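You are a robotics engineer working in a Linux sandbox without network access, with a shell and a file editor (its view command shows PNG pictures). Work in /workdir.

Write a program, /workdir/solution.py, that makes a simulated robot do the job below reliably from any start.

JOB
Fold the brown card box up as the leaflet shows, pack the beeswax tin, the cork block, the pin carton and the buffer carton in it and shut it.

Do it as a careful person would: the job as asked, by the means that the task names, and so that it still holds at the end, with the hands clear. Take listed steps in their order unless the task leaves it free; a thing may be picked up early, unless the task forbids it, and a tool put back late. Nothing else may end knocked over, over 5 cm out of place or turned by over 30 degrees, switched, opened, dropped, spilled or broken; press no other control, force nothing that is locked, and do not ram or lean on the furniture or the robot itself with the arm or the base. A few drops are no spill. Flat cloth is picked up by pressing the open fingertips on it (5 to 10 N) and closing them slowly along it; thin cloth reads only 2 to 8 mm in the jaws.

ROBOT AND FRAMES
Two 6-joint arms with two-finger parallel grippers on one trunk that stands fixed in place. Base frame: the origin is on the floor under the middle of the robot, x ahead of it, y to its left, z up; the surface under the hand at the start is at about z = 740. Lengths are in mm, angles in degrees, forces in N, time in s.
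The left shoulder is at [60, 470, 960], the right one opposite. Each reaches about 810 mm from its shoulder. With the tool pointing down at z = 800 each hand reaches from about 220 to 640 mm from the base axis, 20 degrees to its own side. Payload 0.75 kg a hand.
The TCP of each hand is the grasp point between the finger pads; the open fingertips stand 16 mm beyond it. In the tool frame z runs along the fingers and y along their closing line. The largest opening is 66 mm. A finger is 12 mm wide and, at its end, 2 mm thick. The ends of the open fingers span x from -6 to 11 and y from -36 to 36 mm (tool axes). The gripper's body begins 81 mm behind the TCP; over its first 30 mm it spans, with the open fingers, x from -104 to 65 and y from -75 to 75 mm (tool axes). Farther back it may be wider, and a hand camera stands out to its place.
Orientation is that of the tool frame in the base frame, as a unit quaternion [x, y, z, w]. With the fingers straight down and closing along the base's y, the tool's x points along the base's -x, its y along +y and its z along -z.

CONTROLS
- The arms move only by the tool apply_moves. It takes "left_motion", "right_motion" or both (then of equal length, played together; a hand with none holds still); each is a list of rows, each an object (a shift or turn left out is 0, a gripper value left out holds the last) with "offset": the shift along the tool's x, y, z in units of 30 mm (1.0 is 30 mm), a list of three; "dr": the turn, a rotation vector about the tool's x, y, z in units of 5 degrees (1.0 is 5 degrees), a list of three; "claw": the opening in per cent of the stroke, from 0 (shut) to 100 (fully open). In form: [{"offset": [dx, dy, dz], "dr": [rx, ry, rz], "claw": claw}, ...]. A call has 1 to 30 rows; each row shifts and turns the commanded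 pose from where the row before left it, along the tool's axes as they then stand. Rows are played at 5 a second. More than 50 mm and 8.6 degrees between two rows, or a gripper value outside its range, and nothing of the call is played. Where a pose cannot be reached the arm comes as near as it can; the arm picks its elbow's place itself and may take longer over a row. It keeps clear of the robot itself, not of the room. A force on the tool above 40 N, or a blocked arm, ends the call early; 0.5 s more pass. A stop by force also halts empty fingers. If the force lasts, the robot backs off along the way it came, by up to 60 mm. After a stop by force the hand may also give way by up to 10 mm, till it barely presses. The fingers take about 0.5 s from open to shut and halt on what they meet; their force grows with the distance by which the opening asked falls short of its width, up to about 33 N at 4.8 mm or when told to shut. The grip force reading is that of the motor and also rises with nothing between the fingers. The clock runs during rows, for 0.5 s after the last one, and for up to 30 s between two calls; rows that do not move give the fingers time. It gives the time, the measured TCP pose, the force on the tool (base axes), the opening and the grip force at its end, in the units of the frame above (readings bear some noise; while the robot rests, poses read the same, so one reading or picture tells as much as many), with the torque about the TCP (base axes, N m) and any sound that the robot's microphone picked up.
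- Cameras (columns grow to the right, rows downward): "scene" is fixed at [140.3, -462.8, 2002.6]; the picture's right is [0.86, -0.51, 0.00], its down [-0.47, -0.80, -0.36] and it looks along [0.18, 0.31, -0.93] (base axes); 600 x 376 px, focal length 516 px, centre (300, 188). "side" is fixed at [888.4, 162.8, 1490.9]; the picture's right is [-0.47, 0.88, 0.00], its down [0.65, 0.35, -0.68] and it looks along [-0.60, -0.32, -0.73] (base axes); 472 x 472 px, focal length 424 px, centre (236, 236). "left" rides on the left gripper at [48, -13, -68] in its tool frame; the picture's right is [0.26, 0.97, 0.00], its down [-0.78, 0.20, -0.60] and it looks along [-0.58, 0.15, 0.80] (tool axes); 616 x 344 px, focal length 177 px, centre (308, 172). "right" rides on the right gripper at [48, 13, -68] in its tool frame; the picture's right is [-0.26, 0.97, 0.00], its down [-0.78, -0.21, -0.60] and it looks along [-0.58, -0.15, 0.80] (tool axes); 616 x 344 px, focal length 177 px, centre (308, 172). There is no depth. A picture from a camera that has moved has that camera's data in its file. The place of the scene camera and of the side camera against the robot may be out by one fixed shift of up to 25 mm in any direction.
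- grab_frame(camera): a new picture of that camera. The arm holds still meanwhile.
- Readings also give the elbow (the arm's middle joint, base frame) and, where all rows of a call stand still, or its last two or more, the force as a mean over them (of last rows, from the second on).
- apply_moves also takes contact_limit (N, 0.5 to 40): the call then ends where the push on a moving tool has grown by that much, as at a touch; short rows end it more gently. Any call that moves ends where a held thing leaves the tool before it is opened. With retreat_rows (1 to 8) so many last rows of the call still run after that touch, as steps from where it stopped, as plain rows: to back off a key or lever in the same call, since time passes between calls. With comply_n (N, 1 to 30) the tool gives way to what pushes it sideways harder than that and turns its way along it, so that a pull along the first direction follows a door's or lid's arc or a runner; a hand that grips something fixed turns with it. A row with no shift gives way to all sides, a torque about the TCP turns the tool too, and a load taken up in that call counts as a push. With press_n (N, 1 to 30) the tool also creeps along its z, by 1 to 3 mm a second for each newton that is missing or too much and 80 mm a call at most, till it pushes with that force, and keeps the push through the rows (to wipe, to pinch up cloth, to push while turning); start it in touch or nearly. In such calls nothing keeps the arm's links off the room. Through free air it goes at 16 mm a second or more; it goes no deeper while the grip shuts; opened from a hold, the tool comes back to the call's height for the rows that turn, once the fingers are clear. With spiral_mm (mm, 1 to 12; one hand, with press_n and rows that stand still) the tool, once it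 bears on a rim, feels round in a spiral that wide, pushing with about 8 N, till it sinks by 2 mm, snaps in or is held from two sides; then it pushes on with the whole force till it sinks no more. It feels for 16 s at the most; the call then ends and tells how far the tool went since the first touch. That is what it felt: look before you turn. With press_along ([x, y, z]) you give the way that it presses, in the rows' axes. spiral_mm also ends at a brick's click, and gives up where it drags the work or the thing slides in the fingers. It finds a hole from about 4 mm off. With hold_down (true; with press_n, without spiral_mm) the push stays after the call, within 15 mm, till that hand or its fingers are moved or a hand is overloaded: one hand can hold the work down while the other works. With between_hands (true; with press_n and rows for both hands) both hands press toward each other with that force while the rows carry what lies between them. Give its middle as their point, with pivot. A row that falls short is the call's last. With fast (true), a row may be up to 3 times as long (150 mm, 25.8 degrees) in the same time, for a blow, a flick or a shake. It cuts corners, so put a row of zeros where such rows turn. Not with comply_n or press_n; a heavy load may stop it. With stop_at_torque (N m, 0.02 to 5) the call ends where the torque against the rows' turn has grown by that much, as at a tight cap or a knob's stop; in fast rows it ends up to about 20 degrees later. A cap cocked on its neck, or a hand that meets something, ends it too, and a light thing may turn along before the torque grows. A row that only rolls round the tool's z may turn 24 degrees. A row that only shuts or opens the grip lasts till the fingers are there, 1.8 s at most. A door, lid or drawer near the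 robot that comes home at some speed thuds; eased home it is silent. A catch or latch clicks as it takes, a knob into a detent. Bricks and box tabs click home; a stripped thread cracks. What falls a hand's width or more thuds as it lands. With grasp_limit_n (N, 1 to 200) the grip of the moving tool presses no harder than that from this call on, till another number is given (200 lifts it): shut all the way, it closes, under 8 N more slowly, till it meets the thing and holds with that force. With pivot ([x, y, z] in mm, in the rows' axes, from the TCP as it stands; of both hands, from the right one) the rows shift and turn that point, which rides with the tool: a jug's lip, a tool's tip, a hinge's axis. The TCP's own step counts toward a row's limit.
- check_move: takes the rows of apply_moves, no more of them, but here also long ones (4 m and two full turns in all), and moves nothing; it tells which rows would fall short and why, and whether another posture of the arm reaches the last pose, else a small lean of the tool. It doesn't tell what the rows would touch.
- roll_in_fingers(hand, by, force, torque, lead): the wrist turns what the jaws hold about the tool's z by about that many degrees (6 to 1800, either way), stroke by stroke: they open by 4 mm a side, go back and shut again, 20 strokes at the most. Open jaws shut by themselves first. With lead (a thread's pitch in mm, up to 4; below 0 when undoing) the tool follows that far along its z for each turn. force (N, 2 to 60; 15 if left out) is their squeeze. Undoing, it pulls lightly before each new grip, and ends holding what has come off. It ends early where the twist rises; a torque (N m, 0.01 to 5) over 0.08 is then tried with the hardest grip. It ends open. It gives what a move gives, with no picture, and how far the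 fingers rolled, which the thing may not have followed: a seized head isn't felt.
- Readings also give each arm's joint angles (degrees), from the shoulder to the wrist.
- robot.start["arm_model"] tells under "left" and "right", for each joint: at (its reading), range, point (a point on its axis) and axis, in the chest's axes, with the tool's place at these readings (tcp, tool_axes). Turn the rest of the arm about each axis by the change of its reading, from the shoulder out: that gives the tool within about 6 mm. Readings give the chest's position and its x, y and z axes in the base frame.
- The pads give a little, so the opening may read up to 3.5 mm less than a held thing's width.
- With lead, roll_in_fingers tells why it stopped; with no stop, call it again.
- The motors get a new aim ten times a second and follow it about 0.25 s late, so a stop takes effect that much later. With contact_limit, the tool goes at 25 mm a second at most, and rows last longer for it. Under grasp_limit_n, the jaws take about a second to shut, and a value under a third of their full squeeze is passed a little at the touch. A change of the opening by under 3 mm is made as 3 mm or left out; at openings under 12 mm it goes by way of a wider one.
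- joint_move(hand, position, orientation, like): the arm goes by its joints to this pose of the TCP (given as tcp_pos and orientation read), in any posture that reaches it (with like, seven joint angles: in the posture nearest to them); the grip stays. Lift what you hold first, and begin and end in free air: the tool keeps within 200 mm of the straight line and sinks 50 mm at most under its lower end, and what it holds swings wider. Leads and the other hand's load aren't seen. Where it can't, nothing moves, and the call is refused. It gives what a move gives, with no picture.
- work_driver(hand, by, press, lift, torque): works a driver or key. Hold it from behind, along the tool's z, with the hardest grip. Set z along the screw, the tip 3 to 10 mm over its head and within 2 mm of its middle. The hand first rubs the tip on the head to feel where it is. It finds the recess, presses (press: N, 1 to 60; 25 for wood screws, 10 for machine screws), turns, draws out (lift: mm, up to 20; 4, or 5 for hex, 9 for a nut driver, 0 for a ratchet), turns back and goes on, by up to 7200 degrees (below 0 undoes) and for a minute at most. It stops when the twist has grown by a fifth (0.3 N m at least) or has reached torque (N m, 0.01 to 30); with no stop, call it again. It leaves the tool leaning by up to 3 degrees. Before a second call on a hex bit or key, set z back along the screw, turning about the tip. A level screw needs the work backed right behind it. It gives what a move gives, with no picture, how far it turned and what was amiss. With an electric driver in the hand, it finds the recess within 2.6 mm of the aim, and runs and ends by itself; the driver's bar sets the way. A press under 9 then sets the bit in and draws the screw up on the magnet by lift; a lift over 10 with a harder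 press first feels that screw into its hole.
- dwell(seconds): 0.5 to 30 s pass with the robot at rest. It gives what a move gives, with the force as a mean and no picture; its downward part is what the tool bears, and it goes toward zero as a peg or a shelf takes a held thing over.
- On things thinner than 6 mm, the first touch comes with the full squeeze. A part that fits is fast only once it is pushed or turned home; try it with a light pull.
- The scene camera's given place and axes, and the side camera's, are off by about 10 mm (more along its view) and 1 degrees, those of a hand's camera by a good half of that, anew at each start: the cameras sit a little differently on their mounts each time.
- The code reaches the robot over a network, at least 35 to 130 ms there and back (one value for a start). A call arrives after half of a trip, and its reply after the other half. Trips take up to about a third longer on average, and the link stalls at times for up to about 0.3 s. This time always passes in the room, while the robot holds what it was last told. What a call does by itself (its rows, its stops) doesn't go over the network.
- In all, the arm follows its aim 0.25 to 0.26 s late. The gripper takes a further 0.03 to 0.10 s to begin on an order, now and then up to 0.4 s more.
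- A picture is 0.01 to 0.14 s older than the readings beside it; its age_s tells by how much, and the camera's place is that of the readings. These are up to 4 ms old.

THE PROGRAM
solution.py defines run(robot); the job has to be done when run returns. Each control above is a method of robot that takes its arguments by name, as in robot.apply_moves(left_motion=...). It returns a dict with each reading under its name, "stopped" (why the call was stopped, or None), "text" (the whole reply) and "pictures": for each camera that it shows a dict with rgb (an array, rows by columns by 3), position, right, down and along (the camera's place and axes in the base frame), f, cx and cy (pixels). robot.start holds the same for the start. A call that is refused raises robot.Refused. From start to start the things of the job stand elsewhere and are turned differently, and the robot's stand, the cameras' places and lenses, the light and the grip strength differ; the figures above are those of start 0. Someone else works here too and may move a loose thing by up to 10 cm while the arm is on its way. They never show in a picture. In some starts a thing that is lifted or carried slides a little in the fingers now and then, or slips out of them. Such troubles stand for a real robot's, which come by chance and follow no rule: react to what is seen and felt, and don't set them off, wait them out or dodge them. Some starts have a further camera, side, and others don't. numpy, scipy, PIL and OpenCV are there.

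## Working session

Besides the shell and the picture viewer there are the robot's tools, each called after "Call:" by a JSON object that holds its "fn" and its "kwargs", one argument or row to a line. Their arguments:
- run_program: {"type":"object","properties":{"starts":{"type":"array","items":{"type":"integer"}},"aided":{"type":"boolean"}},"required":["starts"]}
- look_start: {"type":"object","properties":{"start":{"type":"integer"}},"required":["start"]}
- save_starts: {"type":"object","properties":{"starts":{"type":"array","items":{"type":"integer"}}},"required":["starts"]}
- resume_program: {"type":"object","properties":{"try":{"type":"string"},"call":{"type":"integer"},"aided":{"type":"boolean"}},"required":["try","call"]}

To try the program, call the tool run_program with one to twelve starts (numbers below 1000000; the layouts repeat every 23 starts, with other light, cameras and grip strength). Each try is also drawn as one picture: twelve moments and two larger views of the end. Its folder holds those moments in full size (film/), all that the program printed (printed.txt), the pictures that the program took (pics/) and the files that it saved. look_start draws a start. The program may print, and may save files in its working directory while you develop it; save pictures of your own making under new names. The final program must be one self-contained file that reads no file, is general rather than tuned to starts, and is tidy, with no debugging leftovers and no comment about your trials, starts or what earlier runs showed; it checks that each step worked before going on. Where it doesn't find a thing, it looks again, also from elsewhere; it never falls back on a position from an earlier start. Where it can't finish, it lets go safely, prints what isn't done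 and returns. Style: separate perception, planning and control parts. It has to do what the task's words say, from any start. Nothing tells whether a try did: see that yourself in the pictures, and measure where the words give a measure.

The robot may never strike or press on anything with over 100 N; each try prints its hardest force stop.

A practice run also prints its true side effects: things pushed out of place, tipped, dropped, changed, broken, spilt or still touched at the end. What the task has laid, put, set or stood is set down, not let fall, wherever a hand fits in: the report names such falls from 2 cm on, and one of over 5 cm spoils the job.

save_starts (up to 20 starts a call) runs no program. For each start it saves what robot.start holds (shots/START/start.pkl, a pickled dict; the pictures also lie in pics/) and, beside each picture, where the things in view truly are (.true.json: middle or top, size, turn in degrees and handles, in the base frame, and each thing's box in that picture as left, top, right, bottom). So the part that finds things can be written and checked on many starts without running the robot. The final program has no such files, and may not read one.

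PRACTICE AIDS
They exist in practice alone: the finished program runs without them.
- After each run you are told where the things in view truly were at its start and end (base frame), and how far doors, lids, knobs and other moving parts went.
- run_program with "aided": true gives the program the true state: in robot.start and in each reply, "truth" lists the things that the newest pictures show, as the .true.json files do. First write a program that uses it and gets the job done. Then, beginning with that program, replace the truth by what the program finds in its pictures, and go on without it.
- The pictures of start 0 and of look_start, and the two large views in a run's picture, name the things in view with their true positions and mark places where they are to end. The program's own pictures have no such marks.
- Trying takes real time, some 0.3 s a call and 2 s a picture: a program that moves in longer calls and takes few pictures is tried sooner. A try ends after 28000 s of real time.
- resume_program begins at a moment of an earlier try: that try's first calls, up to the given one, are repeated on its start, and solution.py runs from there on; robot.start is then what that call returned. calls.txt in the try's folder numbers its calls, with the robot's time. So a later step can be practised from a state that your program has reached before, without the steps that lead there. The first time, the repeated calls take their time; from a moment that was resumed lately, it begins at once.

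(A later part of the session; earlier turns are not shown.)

Call:
{"fn": "resume_program", "kwargs": {
  "try": "051_start18",
  "call": 292,
  "aided": true
}}

```text
start 18: the program ran to its end; ended at 1233 s after 20 calls; force stops 0; side effects: none; picture: runs/052_start18/film.png
truly, at the start (base frame, mm): brown card box middle [319.0, -54.0, 741.0], turned -85.0 degrees; beeswax tin middle [325.0, 183.0, 758.0], turned 134.0 degrees; brown card box inside top [321.0, -54.0, 743.0], turned -85.0 degrees; cork block middle [385.0, 240.0, 758.0], turned 142.0 degrees; pin carton middle [312.0, -390.0, 758.0], turned 54.0 degrees; buffer carton middle [384.0, -433.0, 758.0], turned 65.0 degrees; brown card box left side middle [308.0, 74.0, 741.0], turned to 0.0 degrees (shut 90.0, open 0.0); brown card box left back ear middle [391.0, 80.0, 741.0], turned to 0.0 degrees (shut 90.0, open 0.0); brown card box left front ear middle [223.0, 67.0, 741.0], turned to -0.0 degrees (shut 90.0, open 0.0); finish goods board middle [360.0, 216.0, 744.0], turned 134.0 degrees; brown card box right side middle [330.0, -182.0, 741.0], turned to 0.0 degrees (shut 90.0, open 0.0); brown card box left lid wing middle [473.0, 77.0, 741.0], turned to 0.0 degrees (shut 90.0, open 0.0); brown card box back wall middle [402.0, -47.0, 741.0], turned to -0.0 degrees (shut 90.0, open 0.0); brown card box right back ear middle [412.0, -174.0, 741.0], turned to 0.0 degrees (shut 90.0, open 0.0); brown card box right front ear middle [245.0, -188.0, 741.0], turned to -0.0 degrees (shut 90.0, open 0.0); brown card box front wall middle [236.0, -61.0, 741.0], turned to -0.0 degrees (shut 90.0, open 0.0)
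truly, at the end (base frame, mm): brown card box middle [334.0, -64.0, 741.0], turned -86.0 degrees; beeswax tin middle [325.0, 183.0, 758.0], turned 134.0 degrees; brown card box inside top [335.0, -64.0, 743.0], turned -86.0 degrees; cork block middle [385.0, 240.0, 758.0], turned 142.0 degrees; pin carton middle [312.0, -390.0, 758.0], turned 54.0 degrees; buffer carton middle [384.0, -433.0, 758.0], turned 65.0 degrees; brown card box right back ear middle [398.0, -142.0, 764.0], turned to 87.5 degrees (shut 90.0, open 0.0); brown card box right side middle [341.0, -171.0, 763.0], turned to 88.5 degrees (shut 90.0, open 0.0); brown card box right lid wing middle [463.0, -156.0, 825.0], turned to 92.8 degrees (shut 90.0, open 0.0); brown card box wall top middle [275.0, -68.0, 785.0], turned to 79.9 degrees (shut 90.0, open 0.0); finish goods board middle [360.0, 216.0, 744.0], turned 134.0 degrees; brown card box back wall middle [410.0, -58.0, 757.0], turned to 45.1 degrees (shut 90.0, open 0.0); brown card box lid middle [465.0, -55.0, 812.0], turned to 0.2 degrees (shut 90.0, open 0.0); brown card box front wall middle [272.0, -68.0, 763.0], turned to 89.4 degrees (shut 90.0, open 0.0); brown card box lid flap middle [490.0, -53.0, 862.0], turned to 100.8 degrees (shut 90.0, open 0.0); brown card box left back ear middle [388.0, 23.0, 764.0], turned to 84.8 degrees (shut 90.0, open 0.0)
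truly, parts that move: brown card box left side turns from 90 (shut) to 0 (open) degrees: 0 at the start, 0 to 88.5 on the way, 88.5 at the end; brown card box left back ear turns from 90 (shut) to 0 (open) degrees: 0 at the start, 0 to 84.8 on the way, 84.8 at the end; brown card box left front ear turns from 90 (shut) to 0 (open) degrees: -0 at the start, -0 to -0 on the way, -0 at the end; brown card box right side turns from 90 (shut) to 0 (open) degrees: 0 at the start, 0 to 88.5 on the way, 88.5 at the end; brown card box left lid wing turns from 90 (shut) to 0 (open) degrees: 0 at the start, 0 to 99.8 on the way, 99.8 at the end; brown card box back wall turns from 90 (shut) to 0 (open) degrees: -0 at the start, -0 to 45.3 on the way, 45.1 at the end; brown card box right back ear turns from 90 (shut) to 0 (open) degrees: 0 at the start, 0 to 87.6 on the way, 87.5 at the end; brown card box right front ear turns from 90 (shut) to 0 (open) degrees: -0 at the start, -0 to -0 on the way, -0 at the end
```

```bash
cd /workdir; ./L | cut -c1-200 | tail -22
```

```text
#293   | box=334,-64,741/y4/t0 LS=89 RS=89 LFE=90 RFE=90 LBE=85 RBE=88 FW=89 WT=80 IW=99 BW=45 FLAP=100 LW=100 RW=93 
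#294   |  
#295   |  
#296 ease R(16,-52,110) e(-1.3,-0.7,2.1) P(-0,0,3)   | FLAP=101 
#297   |  
#298 press R(-11,-59,36) e(-6.5,-8.2,-12.3) P(-0,1,-1)   |  
#299   |  
#300   |  
#301   |  
#302   |  
#303   |  
#304   |  
#305   |  
#306   |  
#307 ease R(17,-51,110) e(-0.6,0.3,1.8) P(0,-1,2)   |  
#308   |  
#309 press R(-11,-59,37) e(-6.7,-7.6,-10.6) P(-0,-0,-2)   |  
#310 ease R(16,-51,108) e(-1.3,-0.1,0.6) P(-0,-1,3)   |  
#311   |  
#312  pic scene |  
```

```bash
cd /workdir; ls; cat src/p0_base.py src/p1_model.py src/p3_control.py
```

```text
L
__pycache__
an1.py
an2.py
an3.py
an4.py
an5.py
avg.npy
avg.py
col.py
dev.py
dv.py
ex.py
geo0.py
kin.py
mont.py
pics
rect.py
runs
shots
solution.py
src
start0
t1.py
t2.py
v
import re
from dataclasses import dataclass, field, replace

import cv2
import numpy as np
from scipy.spatial.transform import Rotation

HANDS = ("left", "right")
SIGN = {"left": 1, "right": -1}
OTHER = {"left": "right", "right": "left"}
EX, EY, EZ = np.eye(3)


class Failed(Exception):
    """A step could not be done."""


def vec(*values):
    return np.array(values, float)


def unit(v):
    v = np.asarray(v, float)
    return v / np.linalg.norm(v)


def spin(rotvec):
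    """Rotation matrix of a rotation vector (radians)."""
    return cv2.Rodrigues(np.asarray(rotvec, float))[0]


def rotvec_of(matrix):
    return Rotation.from_matrix(matrix).as_rotvec()


def turn(axis, degrees):
    return spin(np.radians(degrees) * unit(axis))


def sind(degrees):
    return np.sin(np.radians(degrees))


def cosd(degrees):
    return np.cos(np.radians(degrees))


def wrap(degrees, period=360.0):
    return (degrees + period / 2) % period - period / 2
from p0_base import *

# ----------------------------------------------------------------------------
# The box. Its frame lies on the table under the middle of the base, with X
# toward the lid, Y to the left and Z up.
# ----------------------------------------------------------------------------

CARD = 3.0


@dataclass
class Panel:
    parent: str
    hinge: np.ndarray       # a point on its crease
    out: np.ndarray         # from the crease toward the free edge, when flat
    outline: np.ndarray


def make_panels():
    panels = {}

    def add(name, parent, hinge, out, outline):
        panels[name] = Panel(parent, vec(*hinge, CARD / 2), out, np.array(outline, float))

    def strip(x0, y0, x1, y1):
        return [(x0, -y0), (x1, -y1), (x1, y1), (x0, y0)]

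    add("base", "", (0, 0), EX, strip(-61.5, 106.5, 61.5, 106.5))
    add("front wall", "base", (-61.5, 0), -EX, strip(-61.5, 105.5, -104.6, 105.5))
    add("wall top", "front wall", (-104.6, 0), -EX, strip(-104.6, 104, -111.1, 104))
    add("inner wall", "wall top", (-111.1, 0), -EX, strip(-111.1, 103.5, -150.5, 100))
    add("back wall", "base", (61.5, 0), EX, strip(61.5, 105, 104.7, 105))
    add("lid", "back wall", (104.7, 0), EX, strip(104.7, 102, 217.5, 102))
    add("flap", "lid", (217.5, 0), EX, strip(217.5, 96, 252.5, 85.5))
    for hand, s in SIGN.items():
        side, flip = hand + " side", vec(1, s)
        add(side, "base", (0, s * 106.5), s * EY, flip * [
            (-58.3, 106.5), (58.3, 106.5), (58.3, 149.7), (-58.3, 149.7)])
        add(hand + " front ear", side, (-58.3, s * 128), -EX, flip * [
            (-58.3, 109.5), (-58.3, 147.6), (-94, 147.6), (-112.5, 138), (-112.5, 109.5)])
        add(hand + " back ear", side, (58.3, s * 128), EX, flip * [
            (58.3, 110), (58.3, 147.6), (90, 147.6), (109, 137.5), (109, 110)])
        add(hand + " wing", "lid", (160, s * 102), s * EY, flip * [
            (110, 102), (119, 117.5), (150, 137), (198, 137), (211, 102)])
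    return panels


PANELS = make_panels()


def panel_frames(angles):
    """Turn and shift that carry each panel from the flat blank to its folded place."""
    frames = {"": (np.eye(3), np.zeros(3))}
    for name, panel in PANELS.items():
        rot, shift = frames[panel.parent]
        fold = turn(np.cross(panel.out, EZ), angles.get(name, 0.0))
        frames[name] = rot @ fold, shift + rot @ (panel.hinge - fold @ panel.hinge)
    return frames
from p0_base import *

# ----------------------------------------------------------------------------
# Control
# ----------------------------------------------------------------------------

TIP = 16.0          # fingertips beyond the TCP
STROKE = 66.0       # largest opening
JOINTS = [0, 1, 3, 4, 5, 6]
STIFFNESS = vec(66, 300, 250, 50, 50, 20)                   # N m / rad
FRICTION = np.radians([0.10, 0.10, 0.42, 0.15, 0.24, 0.17])  # lag of a moving joint
SAG = np.radians([0.0, 0.05, 0.45, 0.0, 0.0, 0.0])          # rest beyond the command
FRICTION_BY_REACH = np.radians([0, 1.55, 0, 0, 0, 0]) / 1000  # more of both for each mm
SAG_BY_REACH = np.radians([0, 2.1, 0, 0, 0, 0]) / 1000


class Chain:
    """Kinematics of one arm, up to the middle between the fingertips."""

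    def __init__(self, model, chest):
        self.rest = np.radians(np.array(model["at"])[JOINTS])
        self.limits = np.radians(np.array(model["range"])[JOINTS])
        self.points = np.array(model["point"])[JOINTS] + chest
        self.axes = np.array([unit(a) for a in np.array(model["axis"])[JOINTS]])
        self.tool = Rotation.from_matrix(np.array(model["tool_axes"]).T).as_matrix()
        self.tip = np.array(model["tcp"]) + chest + TIP * self.tool[:, 2]

    def forward(self, q):
        """Tip, tool axes and Jacobian at the joint angles q."""
        rot, shift = np.eye(3), np.zeros(3)
        points, axes = np.zeros((6, 3)), np.zeros((6, 3))
        for i in range(6):
            points[i], axes[i] = rot @ self.points[i] + shift, rot @ self.axes[i]
            rot = rot @ spin(self.axes[i] * (q[i] - self.rest[i]))
            shift = points[i] - rot @ self.points[i]
        tip = rot @ self.tip + shift
        return tip, rot @ self.tool, np.vstack([np.cross(axes, tip - points).T, axes.T])

    def inverse(self, tip, rot, q):
        """Joint angles near q for a pose, and by how much they miss it."""
        weight = vec(1, 1, 1, 200, 200, 200)
        for _ in range(60):
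            at, axes, jac = self.forward(q)
            miss = weight * np.r_[tip - at, rotvec_of(rot @ axes.T)]
            if np.linalg.norm(miss) < 0.02:
                break
            jac = jac * weight[:, None]
            step = np.linalg.solve(jac.T @ jac + 25 * np.eye(6), jac.T @ miss)
            q = np.clip(q + step / max(1, np.abs(step).max() / 0.3), *self.limits.T)
        return q, np.linalg.norm(miss)


@dataclass
class Goal:
    """Where the middle between the fingertips is to be, and how it is to push."""
    tip: np.ndarray
    rot: np.ndarray
    gap: float = 0.0
    force: np.ndarray = field(default_factory=lambda: np.zeros(3))

    def moved(self, shift):
        return replace(self, tip=self.tip + shift)

    def toward(self, other, part):
        swing = rotvec_of(other.rot @ self.rot.T)
        return Goal(self.tip + part * (other.tip - self.tip), spin(part * swing) @ self.rot,
                    self.gap + part * (other.gap - self.gap),
                    self.force + part * (other.force - self.force))


class Arm:
    """One soft arm: turns goals into rows, allowing for sag, friction and give."""

    def __init__(self, hand, reading):
        self.hand = hand
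        self.chain = Chain(reading["arm_model"][hand], np.array(reading["chest position"]))
        self.shift = np.zeros(3)    # true tip minus the tip as read
        self.twist = np.eye(3)      # true tool axes from those read
        self.sag = SAG.copy()
        self.slip = np.zeros(6)     # the way each joint last moved, -1 to 1
        self.q = self.chain.rest
        self.read(reading)
        self.restart()

    def read(self, reading):
        self.read_rot = Rotation.from_quat(reading[self.hand + "_orientation"]).as_matrix()
        self.read_tip = np.array(reading[self.hand + "_tcp_pos"]) + TIP * self.read_rot[:, 2]
        near = np.radians(np.array(reading[self.hand + "_joint angles"])[JOINTS])
        self.q = self.chain.inverse(self.read_tip, self.read_rot, near)[0]
        self.gap = reading[self.hand + "_grip_width"]
        self.push = -np.array(reading[self.hand + "_wrist_force"])

    def restart(self):
        """Take the pose as read for the command, as the robot does after a stop."""
        self.command = self.tcp_at(self.q - self.droop(self.q))
        self.aim = self.q.copy()
        self.goal = Goal(self.tip, self.rot, self.gap)

    @property
    def tip(self):
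        return self.read_tip + self.shift

    @property
    def rot(self):
        return self.twist @ self.read_rot

    def solve(self, goal, near=None):
        near = self.aim if near is None else near
        return self.chain.inverse(goal.tip - self.shift, self.twist.T @ goal.rot, near)

    def steps(self, goal, step, swing):
        angle = np.degrees(np.linalg.norm(rotvec_of(goal.rot @ self.goal.rot.T)))
        return int(np.ceil(max(np.linalg.norm(goal.tip - self.goal.tip) / step, angle / swing,
                               np.linalg.norm(goal.force - self.goal.force) / 6, 1e-3)))

    def command_for(self, goal):
        """Joint command that brings the arm on to a goal close to the last one."""
        q, miss = self.solve(goal)
        if miss > 3:
            raise Failed(f"the {self.hand} hand cannot reach {np.round(goal.tip)}")
        lever = self.chain.forward(q)[2][:3].T / 1000 / STIFFNESS[:, None]
        give = lever @ goal.force
        motion = q - self.aim + 0.3 * lever @ (goal.force - self.goal.force)
        self.slip = np.clip(self.slip + motion / np.radians(0.08), -1, 1)
        self.aim, self.goal = q, goal
        lag = (FRICTION + self.reach(q) * FRICTION_BY_REACH) * self.slip
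        return self.tcp_at(q - self.droop(q) + lag + give)

    def tcp_at(self, q):
        tip, rot, _ = self.chain.forward(q)
        return tip - TIP * rot[:, 2], rot

    def reach(self, q):
        """Lever of the gripper's weight about the shoulder."""
        _, rot, jac = self.chain.forward(q)
        return abs(jac[2, 1] - np.cross(jac[3:, 1], 130 * rot[:, 2])[2])

    def droop(self, q):
        return self.sag + self.reach(q) * SAG_BY_REACH

    def way_to(self, command):
        """Shift and turn, in the units of a row, from the last command to this one."""
        position, rot = self.command
        return (rot.T @ (command[0] - position) / 30,
                np.degrees(rotvec_of(rot.T @ command[1])) / 5)

    def row(self, command, part, gap):
        """A row that goes the given part of the way to a command."""
        offset, swing = (np.round(part * v, 2) for v in self.way_to(command))
        position, rot = self.command
        self.command = position + rot @ offset * 30, rot @ spin(np.radians(swing * 5))
        return {"offset": offset.tolist(), "dr": swing.tolist(),
                "claw": float(np.clip(100 * gap / STROKE, 0, 100))}

    def adopt(self, force):
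        """The goal of staying where the tip has come to bear, pushing with this force."""
        self.goal = replace(self.goal, tip=self.tip, force=force)
        self.aim = self.solve(self.goal)[0]
        return self.goal

    def learn_sag(self):
        """In free air, whatever is left of the miss is sag."""
        self.sag += 0.6 * (self.q - self.aim)


class Rig:
    """Both arms."""

    def __init__(self, robot):
        self.robot = robot
        self.reading = robot.start
        self.arms = {hand: Arm(hand, robot.start) for hand in HANDS}

    def __getitem__(self, hand):
        return self.arms[hand]

    def take(self, reading):
        self.reading = reading
        for arm in self.arms.values():
            arm.read(reading)

    def jump(self, hand, goal):
        """Go by the joints through free air; this also sets the command afresh."""
        arm = self[hand]
        q = arm.solve(goal, arm.chain.rest)[0]
        tip, rot, _ = arm.chain.forward(q)
        before = arm.q
        self.take(self.robot.joint_move(
            hand=hand, position=(tip - TIP * rot[:, 2]).tolist(),
            orientation=Rotation.from_matrix(rot).as_quat().tolist(),
            like=np.insert(np.degrees(q), 2, 0.0).tolist()))
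        arm.restart()
        arm.command = tip - TIP * rot[:, 2], rot
        arm.slip = np.sign(arm.q - before)
        arm.sag = SAG.copy()

    def move(self, paths, step=35.0, swing=6.5, rest=0, carrying=False, **options):
        """Play goals, or lists of them, by hand. Tells whether all was played."""
        paths = {h: p if isinstance(p, list) else [p] for h, p in paths.items()}
        stages = [{hand: path[min(i, len(path) - 1)] for hand, path in paths.items()}
                  for i in range(max(map(len, paths.values())))]
        for _ in range(5):
            held = {h: arm.goal for h, arm in self.arms.items() if arm.goal.force.any()}
            left = self.play(stages, step, swing, rest, options)
            if not left:
                return True
            if carrying or "left the tool" not in self.reading["stopped"]:
                break
            stages = [{**held, **stage} for stage in left]
        return False

    def play(self, stages, step, swing, rest, options):
        """Gives the stages that a stop has left unplayed."""
        rows, stage_of_row = {hand: [] for hand in stages[0]}, []
        for i, ends in enumerate(stages + rest * stages[-1:]):
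            starts = {hand: self[hand].goal for hand in ends}
            count = max(self[hand].steps(end, step, swing) for hand, end in ends.items())
            for k in range(1, count + 1):
                added = self.add_rows(rows, {h: starts[h].toward(ends[h], k / count) for h in ends})
                stage_of_row += added * [min(i, len(stages) - 1)]
        for i in range(0, len(stage_of_row), 30):
            motions = {hand + "_motion": rows[hand][i:i + 30] for hand in rows}
            self.take(self.robot.apply_moves(**motions, **options))
            if self.reading["stopped"]:
                for arm in self.arms.values():
                    arm.restart()
                row = re.search(r"row (\d+)", self.reading["text"])
                return stages[stage_of_row[i + (int(row[1]) - 1 if row else 0)]:]
        return []

    def add_rows(self, rows, goals):
        ends = {hand: self[hand].command_for(goal) for hand, goal in goals.items()}
        longest = max(np.linalg.norm(v) for h in goals for v in self[h].way_to(ends[h]))
        count = int(longest / 1.6) + 1
        for left in range(count, 0, -1):
            for hand, end in ends.items():
                rows[hand].append(self[hand].row(end, 1 / left, goals[hand].gap))
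        return count

    def place(self, paths, within=3.0, **options):
        """Move through free air and settle on the last goal."""
        done = self.move(paths, **options)
        for last in (False, False, True):
            if not done:
                break
            for hand in paths:
                self[hand].learn_sag()
            paths = {h: self[h].goal for h in paths
                     if np.linalg.norm(self[h].tip - self[h].goal.tip) > within}
            if last or not paths:
                break
            done = self.move(paths)
        return done

    def feel(self, hand, path=None, newtons=3.0, **options):
        """Keep the fingertips lightly on what lies below, first letting them sink on to it."""
        arm = self[hand]
        done = self.move({hand: path or arm.goal}, press_n=newtons,
                         press_along=(-arm.command[1][2]).tolist(), **options)
        if done:
            crept = (arm.tip[2] - arm.goal.tip[2]) * EZ
            arm.command = arm.command[0] + crept, arm.command[1]
            arm.goal = arm.goal.moved(crept)
            arm.aim = arm.solve(arm.goal)[0]
        return done

    def land(self, hand, depth=20.0):
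        """Sink till the fingertips bear on something."""
        arm = self[hand]
        floor = arm.tip[2] - depth
        while arm.tip[2] > floor:
            before = arm.tip[2]
            if not self.feel(hand, newtons=4.0, rest=7):
                return False
            if arm.push[2] < -5 or before - arm.tip[2] < 0.5:
                return True
        return False

    def press(self, hand, newtons):
        """Bear down on the spot where the fingertips stand."""
        arm = self[hand]
        force = -(newtons - 3) * EZ
        for _ in range(3):
            if not self.move({hand: replace(arm.goal, force=force)}):
                return False
            missing = newtons + arm.push[2]
            if abs(missing) < 4:
                break
            force = force - 0.8 * missing * EZ
        return True
```

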